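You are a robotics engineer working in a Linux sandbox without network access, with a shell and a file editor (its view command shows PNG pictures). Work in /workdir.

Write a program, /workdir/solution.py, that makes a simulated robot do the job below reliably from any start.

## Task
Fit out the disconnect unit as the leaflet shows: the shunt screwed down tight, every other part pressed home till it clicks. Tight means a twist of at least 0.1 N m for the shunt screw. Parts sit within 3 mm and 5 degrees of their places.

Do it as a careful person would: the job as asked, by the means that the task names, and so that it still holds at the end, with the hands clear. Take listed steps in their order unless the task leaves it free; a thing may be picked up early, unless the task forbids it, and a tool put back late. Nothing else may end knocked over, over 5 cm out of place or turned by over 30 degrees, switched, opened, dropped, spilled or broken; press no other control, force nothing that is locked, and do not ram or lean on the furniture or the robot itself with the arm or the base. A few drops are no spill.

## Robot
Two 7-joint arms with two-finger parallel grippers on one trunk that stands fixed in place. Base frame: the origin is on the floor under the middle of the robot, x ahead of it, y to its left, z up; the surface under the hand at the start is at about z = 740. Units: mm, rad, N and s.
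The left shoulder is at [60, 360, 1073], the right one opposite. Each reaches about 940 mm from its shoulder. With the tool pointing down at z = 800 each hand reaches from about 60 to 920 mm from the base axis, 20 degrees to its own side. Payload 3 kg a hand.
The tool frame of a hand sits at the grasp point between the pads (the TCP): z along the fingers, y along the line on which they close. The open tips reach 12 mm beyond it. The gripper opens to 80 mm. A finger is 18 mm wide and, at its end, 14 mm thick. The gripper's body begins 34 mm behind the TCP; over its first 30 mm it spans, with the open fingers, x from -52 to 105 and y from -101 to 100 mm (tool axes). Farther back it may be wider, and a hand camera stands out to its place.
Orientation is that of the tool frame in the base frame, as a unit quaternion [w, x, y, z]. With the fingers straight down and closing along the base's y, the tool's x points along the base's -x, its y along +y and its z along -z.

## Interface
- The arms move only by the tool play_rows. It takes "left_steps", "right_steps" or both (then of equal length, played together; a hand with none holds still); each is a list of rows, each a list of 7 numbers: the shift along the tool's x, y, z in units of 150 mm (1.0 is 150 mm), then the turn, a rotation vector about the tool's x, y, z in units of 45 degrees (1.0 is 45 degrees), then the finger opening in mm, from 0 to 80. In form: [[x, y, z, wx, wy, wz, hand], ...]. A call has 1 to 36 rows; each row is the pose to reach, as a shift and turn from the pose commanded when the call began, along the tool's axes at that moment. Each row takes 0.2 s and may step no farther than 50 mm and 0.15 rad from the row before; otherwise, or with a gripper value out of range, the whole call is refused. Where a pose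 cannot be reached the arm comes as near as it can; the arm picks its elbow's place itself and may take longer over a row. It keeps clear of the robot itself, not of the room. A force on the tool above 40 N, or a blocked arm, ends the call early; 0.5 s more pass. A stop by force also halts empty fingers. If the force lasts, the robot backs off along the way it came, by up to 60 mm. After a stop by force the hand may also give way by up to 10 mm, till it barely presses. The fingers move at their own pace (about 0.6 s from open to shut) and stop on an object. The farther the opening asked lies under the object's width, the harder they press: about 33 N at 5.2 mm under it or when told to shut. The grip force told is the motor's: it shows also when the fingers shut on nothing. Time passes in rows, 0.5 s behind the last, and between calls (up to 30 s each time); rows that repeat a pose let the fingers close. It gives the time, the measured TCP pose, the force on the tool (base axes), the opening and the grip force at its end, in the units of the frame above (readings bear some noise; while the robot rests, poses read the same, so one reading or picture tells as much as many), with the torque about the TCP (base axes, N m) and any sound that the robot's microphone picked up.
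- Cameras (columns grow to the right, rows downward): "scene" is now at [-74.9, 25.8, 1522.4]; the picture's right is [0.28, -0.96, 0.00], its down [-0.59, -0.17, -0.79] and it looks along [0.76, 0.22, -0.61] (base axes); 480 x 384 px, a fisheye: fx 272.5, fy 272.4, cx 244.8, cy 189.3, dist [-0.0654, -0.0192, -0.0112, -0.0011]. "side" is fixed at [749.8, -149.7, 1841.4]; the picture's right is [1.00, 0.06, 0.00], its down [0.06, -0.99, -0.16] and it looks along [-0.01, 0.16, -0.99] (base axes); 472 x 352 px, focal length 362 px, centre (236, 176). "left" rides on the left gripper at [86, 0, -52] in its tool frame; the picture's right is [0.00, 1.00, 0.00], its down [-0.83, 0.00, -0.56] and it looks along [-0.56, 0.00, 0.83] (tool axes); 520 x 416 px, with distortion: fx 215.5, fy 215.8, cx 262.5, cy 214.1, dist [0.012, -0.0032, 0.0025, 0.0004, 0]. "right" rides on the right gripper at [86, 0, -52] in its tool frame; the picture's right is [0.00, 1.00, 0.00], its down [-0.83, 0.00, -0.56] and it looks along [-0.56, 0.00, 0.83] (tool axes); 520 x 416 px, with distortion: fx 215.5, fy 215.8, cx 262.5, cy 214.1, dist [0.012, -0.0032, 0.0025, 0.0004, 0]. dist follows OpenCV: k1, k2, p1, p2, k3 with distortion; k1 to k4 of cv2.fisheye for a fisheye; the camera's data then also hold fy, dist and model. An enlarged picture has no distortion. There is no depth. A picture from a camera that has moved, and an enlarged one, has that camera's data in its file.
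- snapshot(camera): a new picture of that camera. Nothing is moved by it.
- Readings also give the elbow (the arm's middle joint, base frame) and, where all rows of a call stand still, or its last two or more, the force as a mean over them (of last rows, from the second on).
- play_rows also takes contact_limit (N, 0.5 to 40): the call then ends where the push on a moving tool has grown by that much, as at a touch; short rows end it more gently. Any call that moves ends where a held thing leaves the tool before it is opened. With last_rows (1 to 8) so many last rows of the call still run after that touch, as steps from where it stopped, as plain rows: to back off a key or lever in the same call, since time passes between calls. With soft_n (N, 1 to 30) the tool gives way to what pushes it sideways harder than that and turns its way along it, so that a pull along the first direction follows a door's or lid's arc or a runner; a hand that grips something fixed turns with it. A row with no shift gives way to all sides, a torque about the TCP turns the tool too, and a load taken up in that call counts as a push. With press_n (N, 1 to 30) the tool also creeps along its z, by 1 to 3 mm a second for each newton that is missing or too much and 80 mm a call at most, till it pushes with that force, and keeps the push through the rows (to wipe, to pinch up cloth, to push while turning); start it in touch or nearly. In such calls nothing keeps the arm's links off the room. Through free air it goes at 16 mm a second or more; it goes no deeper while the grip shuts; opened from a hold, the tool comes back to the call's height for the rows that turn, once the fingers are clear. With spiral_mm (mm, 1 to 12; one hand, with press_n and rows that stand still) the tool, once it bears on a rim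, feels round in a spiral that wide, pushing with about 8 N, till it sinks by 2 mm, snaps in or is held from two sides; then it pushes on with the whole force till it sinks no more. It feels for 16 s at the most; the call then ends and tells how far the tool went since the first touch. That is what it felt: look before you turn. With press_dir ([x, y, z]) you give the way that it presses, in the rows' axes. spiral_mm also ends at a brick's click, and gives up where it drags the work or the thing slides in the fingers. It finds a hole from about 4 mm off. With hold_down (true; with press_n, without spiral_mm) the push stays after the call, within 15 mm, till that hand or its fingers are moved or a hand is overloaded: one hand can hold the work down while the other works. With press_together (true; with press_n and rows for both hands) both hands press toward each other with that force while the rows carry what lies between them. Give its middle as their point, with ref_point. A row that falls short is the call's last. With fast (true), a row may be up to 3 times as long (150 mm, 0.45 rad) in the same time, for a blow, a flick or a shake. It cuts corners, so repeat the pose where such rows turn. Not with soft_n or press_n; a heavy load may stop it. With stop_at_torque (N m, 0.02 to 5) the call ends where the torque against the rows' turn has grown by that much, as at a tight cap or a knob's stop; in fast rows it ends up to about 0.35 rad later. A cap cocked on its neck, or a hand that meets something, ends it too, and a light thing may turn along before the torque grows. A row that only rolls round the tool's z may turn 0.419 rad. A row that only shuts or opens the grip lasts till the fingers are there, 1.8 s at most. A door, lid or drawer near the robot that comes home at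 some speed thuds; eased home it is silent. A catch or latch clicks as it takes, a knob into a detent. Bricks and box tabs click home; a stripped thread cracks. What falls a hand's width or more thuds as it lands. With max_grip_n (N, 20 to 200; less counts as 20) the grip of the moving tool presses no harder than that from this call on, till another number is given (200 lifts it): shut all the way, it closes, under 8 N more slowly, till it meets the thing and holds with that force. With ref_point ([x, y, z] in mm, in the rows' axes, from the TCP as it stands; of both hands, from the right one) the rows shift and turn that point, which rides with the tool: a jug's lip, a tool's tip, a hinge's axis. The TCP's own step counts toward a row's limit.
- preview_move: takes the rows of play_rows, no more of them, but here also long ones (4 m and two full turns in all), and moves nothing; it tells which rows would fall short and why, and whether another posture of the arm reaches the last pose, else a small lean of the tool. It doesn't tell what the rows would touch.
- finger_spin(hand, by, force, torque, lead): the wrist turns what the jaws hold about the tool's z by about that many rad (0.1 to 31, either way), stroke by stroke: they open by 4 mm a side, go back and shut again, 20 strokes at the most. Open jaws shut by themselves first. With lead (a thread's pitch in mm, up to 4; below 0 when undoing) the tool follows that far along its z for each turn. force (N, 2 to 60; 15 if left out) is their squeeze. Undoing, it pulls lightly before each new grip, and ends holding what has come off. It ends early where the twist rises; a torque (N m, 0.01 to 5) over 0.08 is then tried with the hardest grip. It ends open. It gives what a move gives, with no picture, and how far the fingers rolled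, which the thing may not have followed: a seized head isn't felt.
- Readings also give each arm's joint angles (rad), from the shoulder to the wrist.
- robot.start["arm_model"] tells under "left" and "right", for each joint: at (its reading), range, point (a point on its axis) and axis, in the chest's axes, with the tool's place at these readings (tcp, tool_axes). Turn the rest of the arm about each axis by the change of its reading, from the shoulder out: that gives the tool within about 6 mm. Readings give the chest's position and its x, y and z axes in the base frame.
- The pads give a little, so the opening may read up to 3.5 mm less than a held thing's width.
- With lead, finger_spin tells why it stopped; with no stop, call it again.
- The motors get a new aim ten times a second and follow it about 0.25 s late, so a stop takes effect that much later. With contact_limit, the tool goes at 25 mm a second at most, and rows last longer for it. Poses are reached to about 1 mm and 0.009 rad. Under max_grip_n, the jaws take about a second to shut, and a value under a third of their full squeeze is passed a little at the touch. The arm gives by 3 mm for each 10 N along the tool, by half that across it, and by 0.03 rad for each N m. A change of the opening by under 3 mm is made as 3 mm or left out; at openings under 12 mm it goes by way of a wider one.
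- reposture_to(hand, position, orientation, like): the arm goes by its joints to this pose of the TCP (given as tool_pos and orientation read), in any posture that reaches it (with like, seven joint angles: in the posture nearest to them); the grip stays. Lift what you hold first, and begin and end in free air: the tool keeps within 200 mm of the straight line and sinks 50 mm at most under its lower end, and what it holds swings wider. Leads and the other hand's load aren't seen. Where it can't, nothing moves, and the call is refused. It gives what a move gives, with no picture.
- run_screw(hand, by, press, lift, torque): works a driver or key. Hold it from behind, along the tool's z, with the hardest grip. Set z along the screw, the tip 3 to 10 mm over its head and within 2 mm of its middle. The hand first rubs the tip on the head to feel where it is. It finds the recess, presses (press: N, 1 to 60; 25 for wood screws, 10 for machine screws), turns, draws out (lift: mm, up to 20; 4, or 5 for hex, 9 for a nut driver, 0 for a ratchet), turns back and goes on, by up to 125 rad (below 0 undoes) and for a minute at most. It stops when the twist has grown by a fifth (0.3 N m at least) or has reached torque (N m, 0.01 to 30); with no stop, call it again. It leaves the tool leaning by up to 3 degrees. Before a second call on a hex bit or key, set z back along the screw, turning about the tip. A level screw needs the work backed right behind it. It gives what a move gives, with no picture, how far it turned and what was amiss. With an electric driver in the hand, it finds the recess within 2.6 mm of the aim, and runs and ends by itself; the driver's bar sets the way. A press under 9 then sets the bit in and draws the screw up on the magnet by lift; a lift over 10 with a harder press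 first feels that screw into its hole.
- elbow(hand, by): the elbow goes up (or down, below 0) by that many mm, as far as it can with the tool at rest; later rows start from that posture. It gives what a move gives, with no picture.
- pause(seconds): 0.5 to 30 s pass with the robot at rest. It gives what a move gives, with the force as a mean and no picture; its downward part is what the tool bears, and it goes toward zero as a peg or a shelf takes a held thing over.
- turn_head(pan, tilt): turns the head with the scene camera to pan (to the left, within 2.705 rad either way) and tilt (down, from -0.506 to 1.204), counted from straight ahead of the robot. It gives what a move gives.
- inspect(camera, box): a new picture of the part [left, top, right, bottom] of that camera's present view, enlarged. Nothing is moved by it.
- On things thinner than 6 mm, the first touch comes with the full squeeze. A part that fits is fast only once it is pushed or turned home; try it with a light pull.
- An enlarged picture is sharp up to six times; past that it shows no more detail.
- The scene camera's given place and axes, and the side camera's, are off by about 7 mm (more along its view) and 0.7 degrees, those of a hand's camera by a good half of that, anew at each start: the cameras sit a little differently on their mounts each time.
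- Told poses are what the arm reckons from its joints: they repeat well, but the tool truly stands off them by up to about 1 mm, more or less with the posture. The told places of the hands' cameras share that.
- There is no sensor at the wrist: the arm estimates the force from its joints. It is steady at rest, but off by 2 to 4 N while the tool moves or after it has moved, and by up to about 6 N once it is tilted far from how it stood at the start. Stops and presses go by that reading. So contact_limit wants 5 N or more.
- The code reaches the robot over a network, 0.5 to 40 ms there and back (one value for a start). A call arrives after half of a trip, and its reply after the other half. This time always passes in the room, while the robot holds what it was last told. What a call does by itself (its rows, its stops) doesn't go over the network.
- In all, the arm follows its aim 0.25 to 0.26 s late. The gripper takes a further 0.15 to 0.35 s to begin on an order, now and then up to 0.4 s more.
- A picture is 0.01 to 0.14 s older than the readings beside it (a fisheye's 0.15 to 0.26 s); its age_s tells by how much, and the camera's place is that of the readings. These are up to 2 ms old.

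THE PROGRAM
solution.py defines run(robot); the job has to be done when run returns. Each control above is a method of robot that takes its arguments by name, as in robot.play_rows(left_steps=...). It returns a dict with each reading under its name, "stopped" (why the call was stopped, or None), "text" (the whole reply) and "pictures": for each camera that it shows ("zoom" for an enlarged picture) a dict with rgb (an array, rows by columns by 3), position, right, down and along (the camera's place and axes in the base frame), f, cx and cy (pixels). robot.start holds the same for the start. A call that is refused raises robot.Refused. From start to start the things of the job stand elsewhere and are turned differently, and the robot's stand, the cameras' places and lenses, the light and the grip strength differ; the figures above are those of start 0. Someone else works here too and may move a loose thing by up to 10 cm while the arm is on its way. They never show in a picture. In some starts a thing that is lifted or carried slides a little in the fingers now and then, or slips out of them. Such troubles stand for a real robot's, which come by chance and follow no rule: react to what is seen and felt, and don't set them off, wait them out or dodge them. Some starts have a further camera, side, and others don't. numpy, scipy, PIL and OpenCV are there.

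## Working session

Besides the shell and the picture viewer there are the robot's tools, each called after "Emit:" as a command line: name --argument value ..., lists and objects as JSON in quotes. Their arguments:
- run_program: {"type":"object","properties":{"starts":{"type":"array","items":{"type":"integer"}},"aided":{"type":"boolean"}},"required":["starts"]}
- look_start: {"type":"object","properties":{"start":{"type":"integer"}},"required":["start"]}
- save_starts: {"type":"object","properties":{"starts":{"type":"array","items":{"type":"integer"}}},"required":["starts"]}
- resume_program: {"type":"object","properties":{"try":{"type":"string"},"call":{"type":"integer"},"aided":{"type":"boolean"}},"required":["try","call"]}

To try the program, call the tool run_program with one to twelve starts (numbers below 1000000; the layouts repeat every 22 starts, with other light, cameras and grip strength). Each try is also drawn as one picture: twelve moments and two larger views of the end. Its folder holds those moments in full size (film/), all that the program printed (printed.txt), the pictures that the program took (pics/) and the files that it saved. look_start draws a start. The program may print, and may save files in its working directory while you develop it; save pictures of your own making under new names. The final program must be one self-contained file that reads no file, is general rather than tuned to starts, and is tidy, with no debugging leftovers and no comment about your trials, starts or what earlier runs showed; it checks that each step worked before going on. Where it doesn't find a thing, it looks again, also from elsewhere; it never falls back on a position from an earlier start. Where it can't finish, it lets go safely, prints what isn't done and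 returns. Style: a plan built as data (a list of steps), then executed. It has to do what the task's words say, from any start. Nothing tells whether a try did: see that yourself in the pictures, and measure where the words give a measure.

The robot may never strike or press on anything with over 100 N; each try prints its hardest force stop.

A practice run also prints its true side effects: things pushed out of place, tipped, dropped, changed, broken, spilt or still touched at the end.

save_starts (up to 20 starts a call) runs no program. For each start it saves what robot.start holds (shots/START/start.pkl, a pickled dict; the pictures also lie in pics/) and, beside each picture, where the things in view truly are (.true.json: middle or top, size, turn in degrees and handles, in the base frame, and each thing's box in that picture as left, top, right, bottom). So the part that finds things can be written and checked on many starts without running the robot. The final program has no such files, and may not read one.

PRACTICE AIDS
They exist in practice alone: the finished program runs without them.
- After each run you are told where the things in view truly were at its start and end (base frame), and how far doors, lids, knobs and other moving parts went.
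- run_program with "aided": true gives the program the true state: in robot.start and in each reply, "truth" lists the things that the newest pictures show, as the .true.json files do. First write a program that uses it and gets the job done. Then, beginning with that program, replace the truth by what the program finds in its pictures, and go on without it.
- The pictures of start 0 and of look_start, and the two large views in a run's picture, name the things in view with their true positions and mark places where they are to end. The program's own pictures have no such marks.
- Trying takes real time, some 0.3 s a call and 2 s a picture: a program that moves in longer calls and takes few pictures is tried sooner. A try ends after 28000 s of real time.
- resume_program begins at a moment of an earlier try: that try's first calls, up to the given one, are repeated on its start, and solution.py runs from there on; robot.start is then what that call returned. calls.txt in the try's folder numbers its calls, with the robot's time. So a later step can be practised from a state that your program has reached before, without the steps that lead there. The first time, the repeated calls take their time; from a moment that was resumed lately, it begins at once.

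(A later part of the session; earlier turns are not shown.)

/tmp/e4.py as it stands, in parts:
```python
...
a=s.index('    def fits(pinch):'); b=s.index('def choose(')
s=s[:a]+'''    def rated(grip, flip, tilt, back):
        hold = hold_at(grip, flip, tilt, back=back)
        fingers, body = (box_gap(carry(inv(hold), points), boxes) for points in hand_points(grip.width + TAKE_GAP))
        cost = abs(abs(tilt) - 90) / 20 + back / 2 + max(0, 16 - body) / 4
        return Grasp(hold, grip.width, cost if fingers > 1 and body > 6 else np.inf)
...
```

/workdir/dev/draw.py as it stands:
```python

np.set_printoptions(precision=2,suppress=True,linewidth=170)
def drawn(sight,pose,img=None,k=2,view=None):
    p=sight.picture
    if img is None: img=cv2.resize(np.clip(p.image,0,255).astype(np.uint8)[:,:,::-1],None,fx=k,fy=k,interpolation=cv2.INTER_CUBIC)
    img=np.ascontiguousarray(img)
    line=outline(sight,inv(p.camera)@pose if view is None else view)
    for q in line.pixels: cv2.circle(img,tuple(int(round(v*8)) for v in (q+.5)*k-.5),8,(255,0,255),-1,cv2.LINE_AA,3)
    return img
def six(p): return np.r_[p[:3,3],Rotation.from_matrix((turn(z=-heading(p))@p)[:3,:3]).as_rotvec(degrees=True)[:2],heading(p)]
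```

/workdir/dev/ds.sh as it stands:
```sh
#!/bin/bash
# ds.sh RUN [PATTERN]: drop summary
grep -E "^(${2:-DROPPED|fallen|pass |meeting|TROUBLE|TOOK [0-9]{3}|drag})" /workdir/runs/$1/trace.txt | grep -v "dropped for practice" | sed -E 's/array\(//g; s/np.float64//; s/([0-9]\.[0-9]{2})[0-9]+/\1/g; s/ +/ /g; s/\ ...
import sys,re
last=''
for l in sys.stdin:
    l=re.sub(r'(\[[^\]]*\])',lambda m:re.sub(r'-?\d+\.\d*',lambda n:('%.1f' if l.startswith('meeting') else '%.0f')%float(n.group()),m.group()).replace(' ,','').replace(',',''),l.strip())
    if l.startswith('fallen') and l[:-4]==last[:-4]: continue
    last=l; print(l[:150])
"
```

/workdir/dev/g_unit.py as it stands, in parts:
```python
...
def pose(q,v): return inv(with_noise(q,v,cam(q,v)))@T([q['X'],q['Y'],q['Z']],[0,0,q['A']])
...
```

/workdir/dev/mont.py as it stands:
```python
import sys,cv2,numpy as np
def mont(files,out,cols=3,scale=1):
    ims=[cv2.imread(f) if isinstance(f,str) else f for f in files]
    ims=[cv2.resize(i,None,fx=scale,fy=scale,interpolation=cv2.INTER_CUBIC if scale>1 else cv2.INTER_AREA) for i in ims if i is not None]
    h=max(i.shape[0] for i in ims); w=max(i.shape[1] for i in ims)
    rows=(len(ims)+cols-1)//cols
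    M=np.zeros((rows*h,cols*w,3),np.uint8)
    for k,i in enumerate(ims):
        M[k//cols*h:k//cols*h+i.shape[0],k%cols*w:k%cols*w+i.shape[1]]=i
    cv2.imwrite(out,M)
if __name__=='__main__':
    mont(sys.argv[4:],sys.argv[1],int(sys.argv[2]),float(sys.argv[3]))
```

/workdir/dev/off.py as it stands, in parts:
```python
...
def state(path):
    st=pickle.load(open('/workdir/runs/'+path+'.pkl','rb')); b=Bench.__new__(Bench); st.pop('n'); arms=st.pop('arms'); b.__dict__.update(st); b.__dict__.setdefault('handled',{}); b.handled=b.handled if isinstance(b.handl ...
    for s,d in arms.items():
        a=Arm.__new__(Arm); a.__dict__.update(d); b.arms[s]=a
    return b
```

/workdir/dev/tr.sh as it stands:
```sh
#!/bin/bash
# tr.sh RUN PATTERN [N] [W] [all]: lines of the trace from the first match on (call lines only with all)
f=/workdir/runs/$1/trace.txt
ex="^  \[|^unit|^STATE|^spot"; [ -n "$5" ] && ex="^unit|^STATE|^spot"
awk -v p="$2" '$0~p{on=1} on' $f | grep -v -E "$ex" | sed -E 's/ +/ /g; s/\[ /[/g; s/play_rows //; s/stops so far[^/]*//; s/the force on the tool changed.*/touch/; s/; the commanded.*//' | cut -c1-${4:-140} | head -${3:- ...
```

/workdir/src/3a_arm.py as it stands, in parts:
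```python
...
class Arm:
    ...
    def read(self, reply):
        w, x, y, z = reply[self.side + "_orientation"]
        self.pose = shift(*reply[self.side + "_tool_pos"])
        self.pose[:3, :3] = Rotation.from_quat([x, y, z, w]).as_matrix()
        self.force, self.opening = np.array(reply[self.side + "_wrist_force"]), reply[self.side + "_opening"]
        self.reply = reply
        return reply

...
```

Emit:
run_program --starts '[203,204]' --aided true

```text
start 203: the program ran to its end; ended at 657 s after 469 calls; force stops 0; side effects: du screw1 is still touched; picture: runs/036_start203/film.png
truly, at the start (base frame, mm): copper shunt middle [808.0, -282.0, 750.0], turned -95.0 degrees; shunt screw middle [676.0, -356.0, 762.0], turned -99.0 degrees; shunt screw middle [671.0, -385.0, 762.0], turned -99.0 degrees; cartridge fuse middle [686.0, -294.0, 771.0], turned -99.0 degrees; precharge resistor middle [637.0, 184.0, 761.0], turned -93.0 degrees; precharge relay middle [646.0, 369.0, 765.0], turned -93.0 degrees; heater relay middle [644.0, 319.0, 765.0], turned -93.0 degrees; large blade fuse middle [641.0, 271.0, 763.0], turned -93.0 degrees; large blade fuse middle [640.0, 238.0, 763.0], turned -93.0 degrees; clear cover middle [795.0, 301.0, 776.0], turned -77.0 degrees; service plug middle [663.0, -431.0, 771.0], turned -99.0 degrees; relay holder middle [641.0, 271.0, 749.0], turned -93.0 degrees; fuse holder middle [676.0, -356.0, 755.0], turned -99.0 degrees; electric cross screwdriver middle [957.0, -360.0, 899.0], turned -91.0 degrees; way bar (green end pushed in: it drives in; red: o middle [952.0, -360.0, 848.0], slid to 5.0 (shut -5.0, open 5.0)
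truly, at the end (base frame, mm): copper shunt middle [733.0, -56.0, 798.0], turned -90.0 degrees; shunt screw middle [440.0, 420.0, 1078.0], turned 163.0 degrees; shunt screw middle [733.0, -81.0, 796.0], turned -82.0 degrees; cartridge fuse middle [685.0, -295.0, 771.0], turned -99.0 degrees; precharge resistor middle [637.0, 184.0, 761.0], turned -93.0 degrees; precharge relay middle [646.0, 369.0, 765.0], turned -93.0 degrees; heater relay middle [644.0, 319.0, 765.0], turned -93.0 degrees; large blade fuse middle [641.0, 271.0, 763.0], turned -93.0 degrees; large blade fuse middle [640.0, 238.0, 763.0], turned -93.0 degrees; clear cover middle [795.0, 301.0, 776.0], turned -77.0 degrees; service plug middle [663.0, -431.0, 771.0], turned -99.0 degrees; fuse holder middle [675.0, -356.0, 755.0], turned -99.0 degrees; relay holder middle [641.0, 271.0, 749.0], turned -93.0 degrees
truly, parts that move: way bar (green end pushed in: it drives in; red: o slides from -5 (shut) to 5 (open) mm: 5 at the start, 5 to 5 on the way, 5 at the end; electric cross screwdriver shaft turns from 0 (shut) to 360 (open) degrees: -0 at the start, -0 to -0 on the way, -0 at the end
he right arm fell short of its goal
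press the cartridge fuse home: the right arm fell short of its goal
put back what is held: the right arm fell short of its goal
press the white relay home: the right arm fell short of its goal
press the white relay home: the right arm fell short of its goal
press the white relay home: the right arm fell short of its goal
put back what is held: the right arm fell short of its goal
press the orange relay home: the right arm fell short of its goal
press the orange relay home: the right arm fell short of its goal
press the orange relay home: the right arm fell short of its goal
put back what is held: the right arm fell short of its goal
press the blue fuse home: the right arm fell short of its goal
press the blue fuse home: the right arm fell short of its goal
press the blue fuse home: the right arm fell short of its goal
put back what is held: the right arm fell short of its goal
press the red fuse home: the right arm fell short of its goal
press the red fuse home: the right arm fell short of its goal
press the red fuse home: the right arm fell short of its goal
put back what is held: the right arm fell short of its goal
press the cover home: the right arm fell short of its goal
press the cover home: the right arm fell short of its goal
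press the cover home: the right arm fell short of its goal
put back what is held: the right arm fell short of its goal
press the service plug home: the right arm fell short of its goal
press the service plug home: the right arm fell short of its goal
press the service plug home: the right arm fell short of its goal
put back what is held: the right arm fell short of its goal
FAILED ['look over the left side', 'stand the second screw in the shunt', 'press the resistor home', 'press the cartridge fuse home', 'press the white relay home', 'press the orange relay home', 'press the blue fuse home', 'press the red fuse home', 'press the cover home', 'press the service plug home']
take the hands away: the right arm fell short of its goal
take the hands away: the right arm fell short of its goal
put back what is held: the right arm fell short of its goal
take the hands away: the right arm fell short of its goal
take the hands away: the right arm fell short of its goal
put back what is held: the right arm fell short of its goal
take the hands away: the right arm fell short of its goal
take the hands away: the right arm fell short of its goal
put back what is held: the right arm fell short of its goal

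start 204: the program ran to its end; ended at 2961 s after 830 calls; force stops 0; side effects: none; picture: runs/036_start204/film.png
truly, at the start (base frame, mm): copper shunt middle [850.0, -256.0, 750.0], turned -92.0 degrees; shunt screw middle [682.0, -349.0, 762.0], turned -95.0 degrees; shunt screw middle [680.0, -379.0, 762.0], turned -95.0 degrees; cartridge fuse middle [688.0, -288.0, 771.0], turned -95.0 degrees; precharge resistor middle [607.0, 78.0, 761.0], turned -122.0 degrees; precharge relay middle [706.0, 235.0, 765.0], turned -122.0 degrees; heater relay middle [680.0, 193.0, 765.0], turned -122.0 degrees; large blade fuse middle [654.0, 152.0, 763.0], turned -122.0 degrees; large blade fuse middle [636.0, 123.0, 763.0], turned -122.0 degrees; clear cover middle [849.0, 289.0, 776.0], turned -81.0 degrees; service plug middle [676.0, -425.0, 771.0], turned -95.0 degrees; relay holder middle [654.0, 152.0, 749.0], turned -122.0 degrees; fuse holder middle [682.0, -349.0, 755.0], turned -95.0 degrees; electric cross screwdriver middle [935.0, -354.0, 899.0], turned -94.0 degrees; way bar (green end pushed in: it drives in; red: o middle [930.0, -354.0, 848.0], slid to 5.0 (shut -5.0, open 5.0); electric cross screwdriver shaft middle [935.0, -354.0, 795.0], turned to -0.0 degrees (shut 0.0, open 360.0)
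truly, at the end (base frame, mm): copper shunt middle [775.0, -107.0, 792.0], turned -5.0 degrees; shunt screw middle [733.0, -29.0, 796.0], turned 107.0 degrees; shunt screw middle [733.0, -81.0, 796.0], turned -95.0 degrees; cartridge fuse middle [770.0, -60.0, 793.0], turned 90.0 degrees; precharge resistor middle [613.0, 76.0, 765.0], turned 58.0 degrees; precharge relay middle [706.0, 235.0, 765.0], turned -122.0 degrees; heater relay middle [700.0, 115.0, 754.0], turned -138.0 degrees; large blade fuse middle [742.0, 42.0, 793.0], turned -90.0 degrees; large blade fuse middle [679.0, 47.0, 744.0], turned -85.0 degrees; clear cover middle [770.0, -50.0, 806.0], turned -90.0 degrees; service plug middle [770.0, -134.0, 826.0], turned -90.0 degrees; fuse holder middle [683.0, -349.0, 755.0], turned -94.0 degrees
truly, parts that move: way bar (green end pushed in: it drives in; red: o slides from -5 (shut) to 5 (open) mm: 5 at the start, 5 to 5 on the way, 5 at the end; electric cross screwdriver shaft turns from 0 (shut) to 360 (open) degrees: -0 at the start, -0 to -0 on the way, -0 at the end
lay the shunt in its nest: dropped for practice
lay the shunt in its nest: the shunt could not be picked up
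lay the shunt in its nest: the shunt could not be picked up
stand the second screw in the shunt: dropped for practice
press the resistor home: dropped for practice
press the resistor home: the resistor has not clicked home
press the resistor home: the resistor has not clicked home
press the cartridge fuse home: dropped for practice
press the white relay home: dropped for practice
press the white relay home: the left arm fell short of its goal
press the white relay home: the left arm fell short of its goal
press the orange relay home: dropped for practice
press the orange relay home: the left arm fell short of its goal
press the orange relay home: the left arm fell short of its goal
press the blue fuse home: dropped for practice
press the blue fuse home: the left arm fell short of its goal
press the blue fuse home: the left arm fell short of its goal
press the red fuse home: dropped for practice
press the cover home: dropped for practice
press the service plug home: dropped for practice
FAILED ['lay the shunt in its nest', 'press the resistor home', 'press the white relay home', 'press the orange relay home', 'press the blue fuse home']
```

```bash
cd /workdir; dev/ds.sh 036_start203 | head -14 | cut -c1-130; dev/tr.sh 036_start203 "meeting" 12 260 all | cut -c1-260
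```

```text
TROUBLE 1 the left arm fell short of its goal call 62
TROUBLE 2 the left arm fell short of its goal call 67
TROUBLE 3 the left arm fell short of its goal call 72
DROPPED shunt [737 -158 867 -0 -0 -95]
fallen shunt [751 -267 741 -0 -0 103] 0.88 k009
DROPPED screw 2 [686 -296 844 -1 0 -1 ]
fallen screw 2 [674 -350 767 0 -179 -29] 0.96 k026
pass screw 2 right [-0 0 -16 -0 -1 -135] ([0 -0 10 -0 180 165 ]), 11, (2.08))
meeting left screw 2 [1.2 4.3 -0.8 -0.9 0.6 -0.0] 0.98 k031
pass screw 2 left [-4 -0 11 1 -168 178] ([3 -6 -15 -0 80 120 ]), 6, (5.19))
TROUBLE 6 the screw 2 can't be passed to the right hand call 216
pass screw 2 left [-4 -3 12 -0 -172 157] ([2 -1 -14 -0 90 165 ]), 6, (4.71))
meeting right screw 2 [-0.3 -4.5 2.0 -1.5 -2.1 -0.2] 0.9 k035
pass screw 2 right [2 0 -14 0 86 180] ([0 0 10 0 180 -150 ]), 11, (3.43))
meeting left screw 2 [1.25 4.27 -0.82 -0.9 0.62 -0.02] 0.98 k031
 [196] 317.7 l p[681.1, 0.1, 1009.2] F[-0.2, 1.9, 1.5] o20.4 g0.1 
 [197] 320.0 l {'contact_limit': 10} p[666.3, -24.9, 990.4] F[-1.1, 3.0, 0.9] o20.4 g0.1 
 [198] 321.1 l p[666.4, -24.0, 989.6] F[-1.3, 4.8, 0.7] o9.6 g32.4 
 [199] 322.4 r p[654.1, -41.1, 974.5] F[-0.7, 0.5, -1.5] o12.6 g0.1 
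 [200] 324.9 r p[608.4, -122.7, 918.1] F[0.1, 3.5, -0.2] o12.6 g0.0 
 [201] 329.9 r p[438.5, -420.4, 1088.7] F[-1.2, 1.3, -1.3] o12.6 g0.0 
 [202] 330.6 r p[440.3, -420.1, 1090.6] F[-1.3, 1.3, -1.2] o12.6 g0.1 
 [203] 331.8 l p[666.1, -64.9, 990.9] F[-0.7, 1.5, -0.2] o9.6 g32.4 
in hand screw 2 [2.59 -0.99 1.19 8.66 -11.31 -0.91] 0.5 k032
pass screw 2 left [-4.12 -0.5 10.96 1.24 -168.28 178.26] (array([3.45, -5.97, -15.22, -0. , 80. , 120. ]), 6, np.float64(5.190294458515401))
preview left [656.22 -27.26 993.09 1.24 -168.28 178.26] left hand would fall short: row 9, 10, 11, 12, 13, 14, 20, 21, 22, 23 (row 9: joint 1 at its end (1 is at the shoulder); short by 2.0 mm and 0.209 rad; another posture of the arm reaches the last pose)
```

```bash
cd /workdir && dev/ds.sh 036_start204 | cut -c1-120; grep -h "out of reach" runs/036_start204/trace.txt | sed -E 's/.*\(row [0-9]+: //; s/;.*//' | sort | uniq -c
```

```text
DROPPED shunt [752 -89 860 0 -0 -59]
fallen shunt [786 -107 784 8 -10 -7] 0.69 k008
fallen shunt [786 -107 785 8 -10 -7] 0.69 k017
fallen shunt [786 -107 784 -8 10 173] 0.7 k026
fallen shunt [786 -106 784 -8 10 173] 0.7 k035
fallen shunt [786 -107 784 8 -10 -7] 0.69 k044
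fallen shunt [786 -107 784 -8 10 173] 0.68 k062
TROUBLE 2 the shunt could not be picked up call 160
fallen shunt [786 -107 784 8 -10 -7] 0.71 k071
fallen shunt [786 -107 785 8 -10 -7] 0.7 k089
fallen shunt [786 -107 784 8 -10 -7] 0.7 k098
fallen shunt [786 -107 784 8 -10 -7 ] 0.7 k107
fallen shunt [786 -107 784 7 -10 -7] 0.7 k116
TROUBLE 3 the shunt could not be picked up call 246
DROPPED screw 2 [703 -222 839 -0 -0 -33 ]
fallen screw 2 [766 -239 746 74 -1 66] 0.98 k126
fallen screw 2 [764 -259 746 74 -0 115] 0.87 k132
pass screw 2 right [-0 11 -11 0 110 -90] ([-0 -1 10 -0 159 90 ]), 11, (7.21))
meeting left screw 2 [0.9 -1.8 0.8 0.7 -0.0 0.1] 0.83 k137
DROPPED resistor [692 13 822 -0 0 -103]
fallen resistor [683 15 741 5 -0 80] 0.76 k149
TROUBLE 6 the resistor has not clicked home call 417
TROUBLE 7 the resistor has not clicked home call 434
DROPPED cartridge fuse [725 -183 844 -0 0 -73]
fallen cartridge fuse [712 -221 748 -7 0 108] 0.92 k171
DROPPED white relay [744 87 821 -0 -0 -100]
TROUBLE 10 the left arm fell short of its goal call 532
TROUBLE 11 the left arm fell short of its goal call 545
DROPPED orange relay [759 124 832 -0 0 -131]
fallen orange relay [749 139 752 0 -0 -131] 0.99 k191
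TROUBLE 13 the left arm fell short of its goal call 582
TROUBLE 14 the left arm fell short of its goal call 588
DROPPED blue fuse [711 45 840 -0 -0 -98]
TROUBLE 16 the left arm fell short of its goal call 621
TROUBLE 17 the left arm fell short of its goal call 632
DROPPED red fuse [713 78 838 -0 -0 -96]
fallen red fuse [663 128 763 4 -89 1] 0.88 k206
pass red fuse left [9 0 -4 -0 79 180] ([-0 -0 17 0 174 90 ]), 9, (2.49))
meeting right red fuse [-1.8 -0.2 0.5 -0.4 0.6 -0.0] 0.91 k211
DROPPED cover [786 29 853 0 0 -96]
fallen cover [815 77 764 -23 -0 -72] 0.93 k224
DROPPED service plug [772 -127 902 0 -0 -118]
fallen service plug [783 -264 757 0 -71 -7] 0.76 k237
fallen service plug [778 -283 757 0 -72 -2] 0.77 k246
     18 joint 1 at its end (1 is at the shoulder)
```

```bash
cd /workdir && grep -B9 -m1 "TROUBLE 1 " runs/036_start203/trace.txt | sed -E 's/ +/ /g; s/F\[[^]]*\]//; s/left hand out of reach, approached as far as the arm can//' | cut -c1-250; echo; grep -B7 -m1 "TROUBLE 10 " runs/036_start204/trace.txt | sed -E 's/ +/ /g; s/F\[[^]]*\]//; s/left hand out of reach, approached as far as the arm can//' | cut -c1-250; cat > dev/o37.py <<'EOF'
exec(open('/workdir/dev/off.py').read())
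for r,ss in (('031_start203',('0','1','2')),('036_start203',('0','t1','1','2','t6','t8')),('036_start204',('0','1','4','t5','8','t9','t10','t13')),('034_start202',('1','4','7','8','10','15'))):
    for s in ss:
        try: b=state(r+'/state_'+s)
        except Exception as e: continue
        print(r,s,*[str(np.round(a.reply[a.side+'_joint angles'],1))+str(np.round(a.pose[:3,3])) for a in b.arms.values()])
EOF
python3 dev/o37.py | sed -E 's/ +/ /g; s/\[ /[/g; s/\. / /g; s/\.\]/]/g'; grep -l "joint 1 at" runs/0[23]*/trace.txt
```

```text
spot blue fuse [628.36 243.42 757.97 71.38] 0.11
spot blue fuse [632.66 237.11 758.47 150.46] 0.12
 [55] 56.6 play_rows l p[758.2, 59.9, 989.3]  o80.0 g0.1 
 [57] 59.5 play_rows l p[724.3, 379.3, 1000.0]  o80.0 g0.0 
spot blue fuse [641.83 241.95 756.49 87.65] 0.93
spot blue fuse [ 644.77 250.47 757.26 -178.67] 0.1
 [60] 63.4 play_rows l p[733.5, -38.8, 870.6]  o30.4 g0.0 : row 15 (row 15: joint 1 at its end (1 is at the shoulder); short by 13.0 mm and 0.017 rad)
 [61] 64.1 play_rows l p[733.5, -38.8, 871.1]  o30.4 g0.1 : row 1 (row 1: joint 1 at its end (1 is at the shoulder); short by 12.0 mm and 0.017 rad)
 [62] 64.8 play_rows l p[732.4, -39.7, 871.1]  o30.4 g0.0 : row 1 (row 1: joint 1, 2 at its end (1 is at the shoulder); short by 12.0 mm and 0.017 rad)
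TROUBLE 1 the left arm fell short of its goal at ['survey', 'calibrate', 'travel', 'move'] call 62

lead white relay [814.08 2.39 816.59 -33.37 23.21 103.08] 0.54 k180
lead white relay [807.62 63.07 769.26 -8.51 -89.7 -91. ] 0.58 k181
lead white relay [733.13 62.75 778.88 31.88 93.28 84.39] 0.46 k182
 [528] 2147.6 play_rows l p[670.4, 115.3, 828.9]  o79.6 g0.1 
 [530] 2157.9 play_rows l p[706.1, 107.3, 828.5]  o79.6 g0.0 : row 16 (row 16: joint 1 at its end (1 is at the shoulder); short by 2.0 mm and 0.105 rad)
 [531] 2158.6 play_rows l p[707.0, 108.8, 828.8]  o79.6 g0.0 : row 1 (row 1: joint 1 at its end (1 is at the shoulder); short by 3.0 mm and 0.087 rad)
 [532] 2159.3 play_rows l p[707.0, 109.7, 828.9]  o79.6 g0.1 : row 1 (row 1: joint 1 at its end (1 is at the shoulder); short by 3.0 mm and 0.087 rad)
TROUBLE 10 the left arm fell short of its goal at ['press_home', 'fetch', 'pick', 'plan_grasp', 'locate', 'find', 'spot_fallen', 'travel', 'move'] call 532
031_start203 0 [0.2 -0.6 -0.3 2.5 -0.2 1.1 -1.6][440 420 1090] [0.6 0.8 -0.2 1.5 0 0.7 0.4][745 -48 869]
031_start203 1 [0 1.2 0.9 1.1 -1.1 1.1 1 ][741 -49 872] [0.1 -0.5 -0.3 2.5 -0.1 1.1 -1.6][440 -420 1090]
031_start203 2 [-1.9 1.2 2.1 2.4 -0.9 1.6 -0.9][440 420 1090] [0.2 0.9 0.4 1.3 -0.3 1 -2.6][733 -55 852]
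036_start203 0 [0.2 -0.6 -0.3 2.5 -0.2 1.1 -1.6][440 420 1090] [0.6 0.8 -0.2 1.5 0 0.7 0.4][744 -48 870]
036_start203 t1 [2.9 -1.7 -1.6 1.5 -2.2 1.4 -1.9][732 -40 871] [0.1 -0.5 -0.3 2.5 -0.1 1.1 -1.6][440 -420 1090]
036_start203 1 [2.9 -1.7 -1.6 1.5 -2.2 1.4 -1.9][732 -40 871] [0.1 -0.5 -0.3 2.5 -0.1 1.1 -1.6][440 -420 1090]
036_start203 2 [1.4 -1.4 -1 2.4 -1 1.8 -0.8][441 420 1090] [0.2 0.9 0.2 1.3 -0.2 1 -2.6][734 -55 852]
036_start203 t6 [2.8 -1.3 -1.8 1.3 -0.2 1.2 0.6][666 -65 991] [-0.8 -0.6 0.5 2.5 0.3 1.2 -2 ][440 -420 1091]
036_start203 t8 [1 0.8 -0.5 1.4 0.4 1.1 1.4][666 -31 912] [-1.4 0.9 1.8 2.2 2.6 -0.6 -3.6][496 -261 1024]
036_start204 0 [0.1 -0.5 -0.2 2.5 -0.1 1.1 -1.6][439 420 1090] [0.6 0.8 -0.2 1.5 0 0.7 0.4][747 -50 870]
036_start204 1 [0.7 1 -0.3 1.2 0.2 0.8 0.5][744 -51 871] [0.1 -0.5 -0.3 2.5 -0.2 1.1 -1.6][440 -420 1090]
036_start204 4 [0.6 0.9 -0.2 1.3 0.7 0.9 -1.5][732 -24 854] [0.2 -0.6 -0.3 2.5 -0.2 1.1 -1.6][440 -419 1089]
036_start204 t5 [0.4 -0.6 -0.5 2.5 -0.3 1.2 -1.5][440 420 1090] [0.5 0.9 0.1 1.2 -0.2 1.1 -0.7][692 14 839]
036_start204 8 [0.9 -0.9 -0.9 2.5 -0.6 1.4 -1.2][440 420 1090] [0.5 0.9 0.2 1.4 -0.2 1 -0.2][609 79 818]
036_start204 t9 [2.8 -1.1 -2.2 1.6 -1.3 0.8 0.9][742 86 840] [-0.2 -0.5 0 2.5 0 1.1 -1.7][440 -420 1090]
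036_start204 t10 [2.9 -1.6 -1.6 1.2 -1.7 1.9 -0.3][707 110 829] [-0.2 -0.5 0 2.5 0 1.1 -1.7][440 -420 1090]
036_start204 t13 [2.9 -1.7 -1.5 1.2 -1.8 1.5 0.9][773 52 843] [-0.2 -0.5 0 2.5 0 1.1 -1.7][440 -420 1090]
034_start202 1 [0.8 1 -0.3 1.2 0.2 0.8 0.5][743 -49 872] [0.2 -0.6 -0.3 2.5 -0.2 1.1 -1.6][440 -420 1090]
034_start202 4 [0.4 -0.6 -0.5 2.5 -0.3 1.2 -1.5][439 420 1090] [0.5 0.9 -0 1.3 -0 1 -1.1][733 -30 853]
034_start202 7 [-0 -0.5 -0.1 2.5 -0.1 1.1 -1.7][440 420 1090] [0.1 0.9 -0.2 1 0.1 0.8 -0 ][911 -336 997]
034_start202 8 [-0 -0.5 -0.1 2.5 -0.1 1.1 -1.7][440 420 1090] [0.2 1.1 0.3 1 -0.1 1 -1.2][807 -76 848]
034_start202 10 [0.5 1.1 0 1 -0.2 0.8 -2.5][800 -8 857] [-0.2 -0.5 0.1 2.5 0 1.1 -1.8][440 -420 1091]
034_start202 15 [-0 -0.5 -0.1 2.5 -0.1 1.1 -1.7][439 420 1090] [0.1 0.8 0.2 1.3 -0.2 1 -2.7][768 -133 893]
runs/036_start203/trace.txt
runs/036_start204/trace.txt
```

```bash
cd /workdir/runs && python3 ../dev/mont.py /workdir/view/a.png 4 0.5 036_start203/k0{29,30,31,32}.jpg 036_start204/k{008,009,149,150}.jpg; grep -E "k0(29|30|31|32)$" 036_start203/trace.txt | sed -E 's/ +/ /g'; grep -A3 -m1 "k009" 036_start204/trace.txt | grep -v "^  \[" | sed -E 's/ +/ /g' | cut -c1-150; grep -E "k01[01]$" 036_start204/trace.txt | sed -E 's/ +/ /g'
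```

```text
in hand screw 2 [ 0.15 -0.18 0.23 0.91 0.4 -0. ] 1.0 k029
in hand screw 2 [ 0.03 -0.11 0.05 -0.06 -0.23 0. ] 1.0 k030
meeting left screw 2 [ 1.25 4.27 -0.82 -0.9 0.62 -0.02] 0.98 k031
in hand screw 2 [ 2.59 -0.99 1.19 8.66 -11.31 -0.91] 0.5 k032
fallen shunt [ 785.75 -106.93 784.17 7.64 -10.32 -6.77] 0.69 k009
measured shunt [ 0.22 1.2 -1.08 -0.67 -0.62 -0.37] 0.36 k010
measured shunt [ 0.22 1.2 -1.08 -0.67 -0.62 -0.37] 0.36 k010
lead shunt [ 785.18 -107.41 780.75 -7.92 9.31 173.17] 0.89 k011
```

View /workdir/view/a.png

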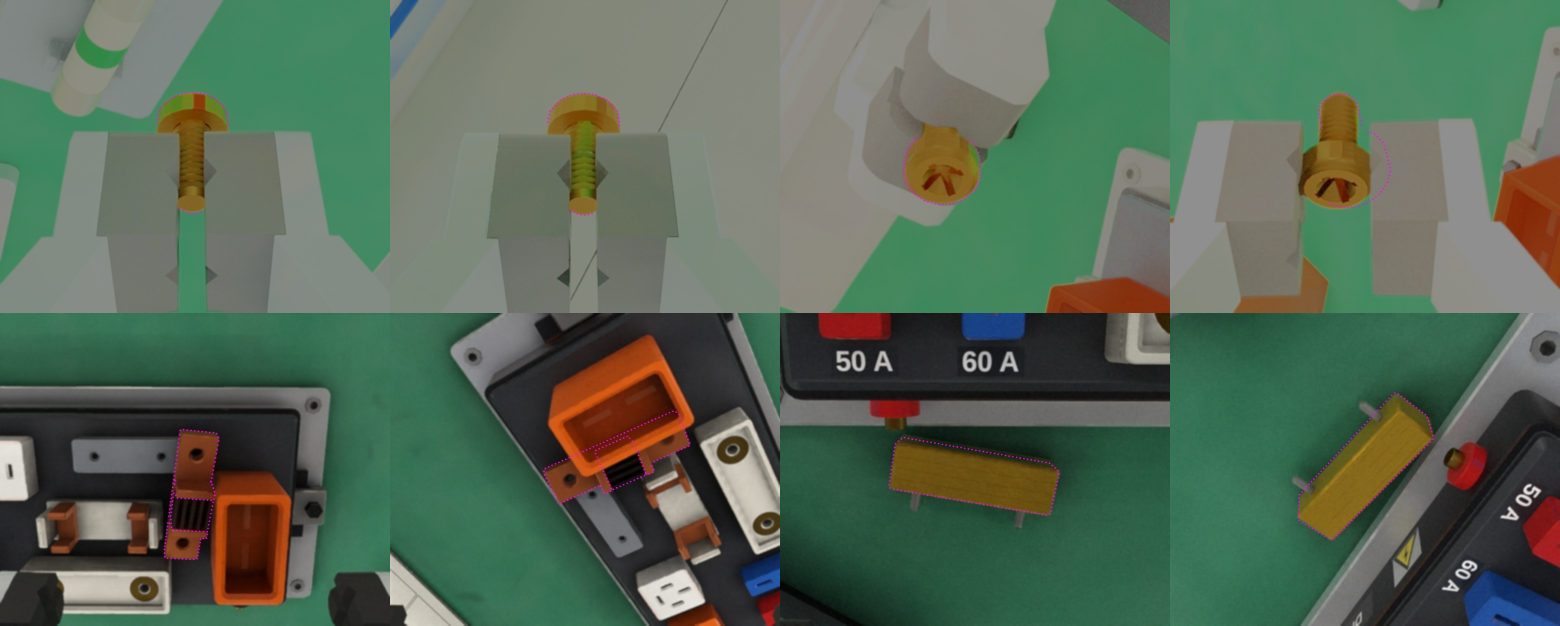

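```bash
cd /workdir && ls -la . src dev | head -120 && wc -l src/*.py
```

```text
.:
total 144
drwxr-xr-x 10 agent agent  4096 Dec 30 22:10 .
drwxr-xr-x 22 root  root   4096 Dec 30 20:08 ..
drwxr-xr-x  2 agent agent  4096 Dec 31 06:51 __pycache__
-rwxr-xr-x  1 agent agent   165 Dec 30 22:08 build.sh
drwxr-xr-x  3 agent agent  4096 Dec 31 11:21 dev
drwxr-xr-x  2 agent agent  4096 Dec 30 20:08 pics
drwxr-xr-x 91 agent agent  4096 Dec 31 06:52 runs
drwxr-xr-x 42 agent agent  4096 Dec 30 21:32 shots
-rw-r--r--  1 agent agent 93464 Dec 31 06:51 solution.py
drwxr-xr-x  2 agent agent  4096 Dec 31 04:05 src
drwxr-xr-x  3 agent agent  4096 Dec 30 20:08 start0
drwxr-xr-x  2 agent agent  4096 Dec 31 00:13 view

dev:
total 316
drwxr-xr-x  3 agent agent 4096 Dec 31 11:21 .
drwxr-xr-x 10 agent agent 4096 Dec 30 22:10 ..
-rw-r--r--  1 agent agent  620 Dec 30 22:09 draw.py
-rw-r--r--  1 agent agent  101 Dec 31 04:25 drops.txt
-rwxr-xr-x  1 agent agent  654 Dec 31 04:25 ds.sh
-rw-r--r--  1 agent agent  166 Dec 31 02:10 ed.py
-rw-r--r--  1 agent agent 5969 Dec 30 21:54 fit0.py
-rw-r--r--  1 agent agent 2240 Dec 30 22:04 g_fing.py
-rw-r--r--  1 agent agent 3631 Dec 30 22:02 g_parts.py
-rw-r--r--  1 agent agent 2597 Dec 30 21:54 g_unit.py
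-rw-r--r--  1 agent agent 1191 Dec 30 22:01 g_unit2.py
-rw-r--r--  1 agent agent 2555 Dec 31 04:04 h.py
-rw-r--r--  1 agent agent 1723 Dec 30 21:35 lay.py
-rw-r--r--  1 agent agent 3363 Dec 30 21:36 lib0.py
-rw-r--r--  1 agent agent  634 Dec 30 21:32 mont.py
-rw-r--r--  1 agent agent  378 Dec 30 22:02 mounts.pkl
-rw-r--r--  1 agent agent 2125 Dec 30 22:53 mounts2.pkl
-rw-r--r--  1 agent agent  625 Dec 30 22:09 o1.py
-rw-r--r--  1 agent agent  727 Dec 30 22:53 o10.py
-rw-r--r--  1 agent agent 1775 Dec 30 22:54 o11.py
-rw-r--r--  1 agent agent 1106 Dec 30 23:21 o12.py
-rw-r--r--  1 agent agent  882 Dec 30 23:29 o13.py
-rw-r--r--  1 agent agent 1162 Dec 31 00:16 o14.py
-rw-r--r--  1 agent agent  151 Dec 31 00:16 o15.py
-rw-r--r--  1 agent agent 1320 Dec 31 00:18 o16.py
-rw-r--r--  1 agent agent  680 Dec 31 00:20 o17.py
-rw-r--r--  1 agent agent  878 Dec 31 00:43 o18.py
-rw-r--r--  1 agent agent  324 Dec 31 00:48 o19.py
-rw-r--r--  1 agent agent  229 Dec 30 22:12 o2.py
-rw-r--r--  1 agent agent  324 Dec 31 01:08 o20.py
-rw-r--r--  1 agent agent 1053 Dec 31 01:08 o21.py
-rw-r--r--  1 agent agent 1580 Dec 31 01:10 o22.py
-rw-r--r--  1 agent agent  847 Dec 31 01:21 o23.py
-rw-r--r--  1 agent agent 1210 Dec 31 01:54 o24.py
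-rw-r--r--  1 agent agent 2655 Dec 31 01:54 o25.py
-rw-r--r--  1 agent agent  750 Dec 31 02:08 o26.py
-rw-r--r--  1 agent agent  866 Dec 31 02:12 o27.py
-rw-r--r--  1 agent agent  831 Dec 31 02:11 o28.py
-rw-r--r--  1 agent agent  887 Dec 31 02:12 o29.py
-rw-r--r--  1 agent agent 1220 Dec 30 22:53 o3.py
-rw-r--r--  1 agent agent 1092 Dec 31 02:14 o30.py
-rw-r--r--  1 agent agent  509 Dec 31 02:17 o31.py
-rw-r--r--  1 agent agent  968 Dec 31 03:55 o32.py
-rw-r--r--  1 agent agent 1169 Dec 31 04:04 o33.py
-rw-r--r--  1 agent agent  489 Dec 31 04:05 o34.py
-rw-r--r--  1 agent agent  906 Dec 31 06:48 o35.py
-rw-r--r--  1 agent agent 1579 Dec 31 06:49 o36.py
-rw-r--r--  1 agent agent  452 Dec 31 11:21 o37.py
-rw-r--r--  1 agent agent 1462 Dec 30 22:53 o4.py
-rw-r--r--  1 agent agent 1456 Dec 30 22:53 o4b.py
-rw-r--r--  1 agent agent 1291 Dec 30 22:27 o5.py
-rw-r--r--  1 agent agent 2049 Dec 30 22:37 o6.py
-rw-r--r--  1 agent agent  644 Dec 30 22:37 o7.py
-rw-r--r--  1 agent agent 2360 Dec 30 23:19 o8.py
-rw-r--r--  1 agent agent 1597 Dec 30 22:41 o9.py
-rw-r--r--  1 agent agent 1996 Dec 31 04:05 off.py
-rw-r--r--  1 agent agent  974 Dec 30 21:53 ortho.py
-rw-r--r--  1 agent agent 1075 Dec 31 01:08 plot.py
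-rwxr-xr-x  1 agent agent 1093 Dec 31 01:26 rs.sh
-rw-r--r--  1 agent agent 8532 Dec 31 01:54 screws.pkl
-rw-r--r--  1 agent agent    2 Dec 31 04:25 seed.txt
-rw-r--r--  1 agent agent  882 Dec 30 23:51 snap.py
drwxr-xr-x  2 agent agent 4096 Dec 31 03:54 src_031
-rw-r--r--  1 agent agent  545 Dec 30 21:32 summ.py
-rw-r--r--  1 agent agent 2554 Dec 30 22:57 t1.py
-rw-r--r--  1 agent agent 1345 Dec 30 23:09 t2.py
-rw-r--r--  1 agent agent 1193 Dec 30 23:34 t3.py
-rw-r--r--  1 agent agent  602 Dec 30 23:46 t4.py
-rw-r--r--  1 agent agent 1051 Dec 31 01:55 t5.py
-rw-r--r--  1 agent agent 1911 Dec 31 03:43 t6.py
-rw-r--r--  1 agent agent  845 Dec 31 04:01 t7.py
-rw-r--r--  1 agent agent 1903 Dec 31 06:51 t8.py
-rw-r--r--  1 agent agent 1065 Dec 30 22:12 t_gather.py
-rwxr-xr-x  1 agent agent  440 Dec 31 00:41 tr.sh
-rw-r--r--  1 agent agent 2200 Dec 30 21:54 unit.pkl
-rw-r--r--  1 agent agent 2009 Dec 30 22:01 unit2.pkl

src:
total 116
drwxr-xr-x  2 agent agent  4096 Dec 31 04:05 .
drwxr-xr-x 10 agent agent  4096 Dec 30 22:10 ..
-rw-r--r--  1 agent agent  1880 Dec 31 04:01 0_head.py
-rw-r--r--  1 agent agent 12681 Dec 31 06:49 1_things.py
-rw-r--r--  1 agent agent 14758 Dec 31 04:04 2_vision.py
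-rw-r--r--  1 agent agent  9732 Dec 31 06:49 3a_arm.py
-rw-r--r--  1 agent agent  3370 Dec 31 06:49 3b_grasps.py
-rw-r--r--  1 agent agent 18842 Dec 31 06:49 4_bench.py
-rw-r--r--  1 agent agent 14648 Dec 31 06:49 5a_steps.py
-rw-r--r--  1 agent agent  4337 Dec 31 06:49 5b_passing.py
-rw-r--r--  1 agent agent  2817 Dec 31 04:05 6_driver.py
-rw-r--r--  1 agent agent  4439 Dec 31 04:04 7_plan.py
   79 src/0_head.py
  220 src/1_things.py
  263 src/2_vision.py
  184 src/3a_arm.py
   74 src/3b_grasps.py
  314 src/4_bench.py
  310 src/5a_steps.py
   72 src/5b_passing.py
   66 src/6_driver.py
  105 src/7_plan.py
 1687 total
```

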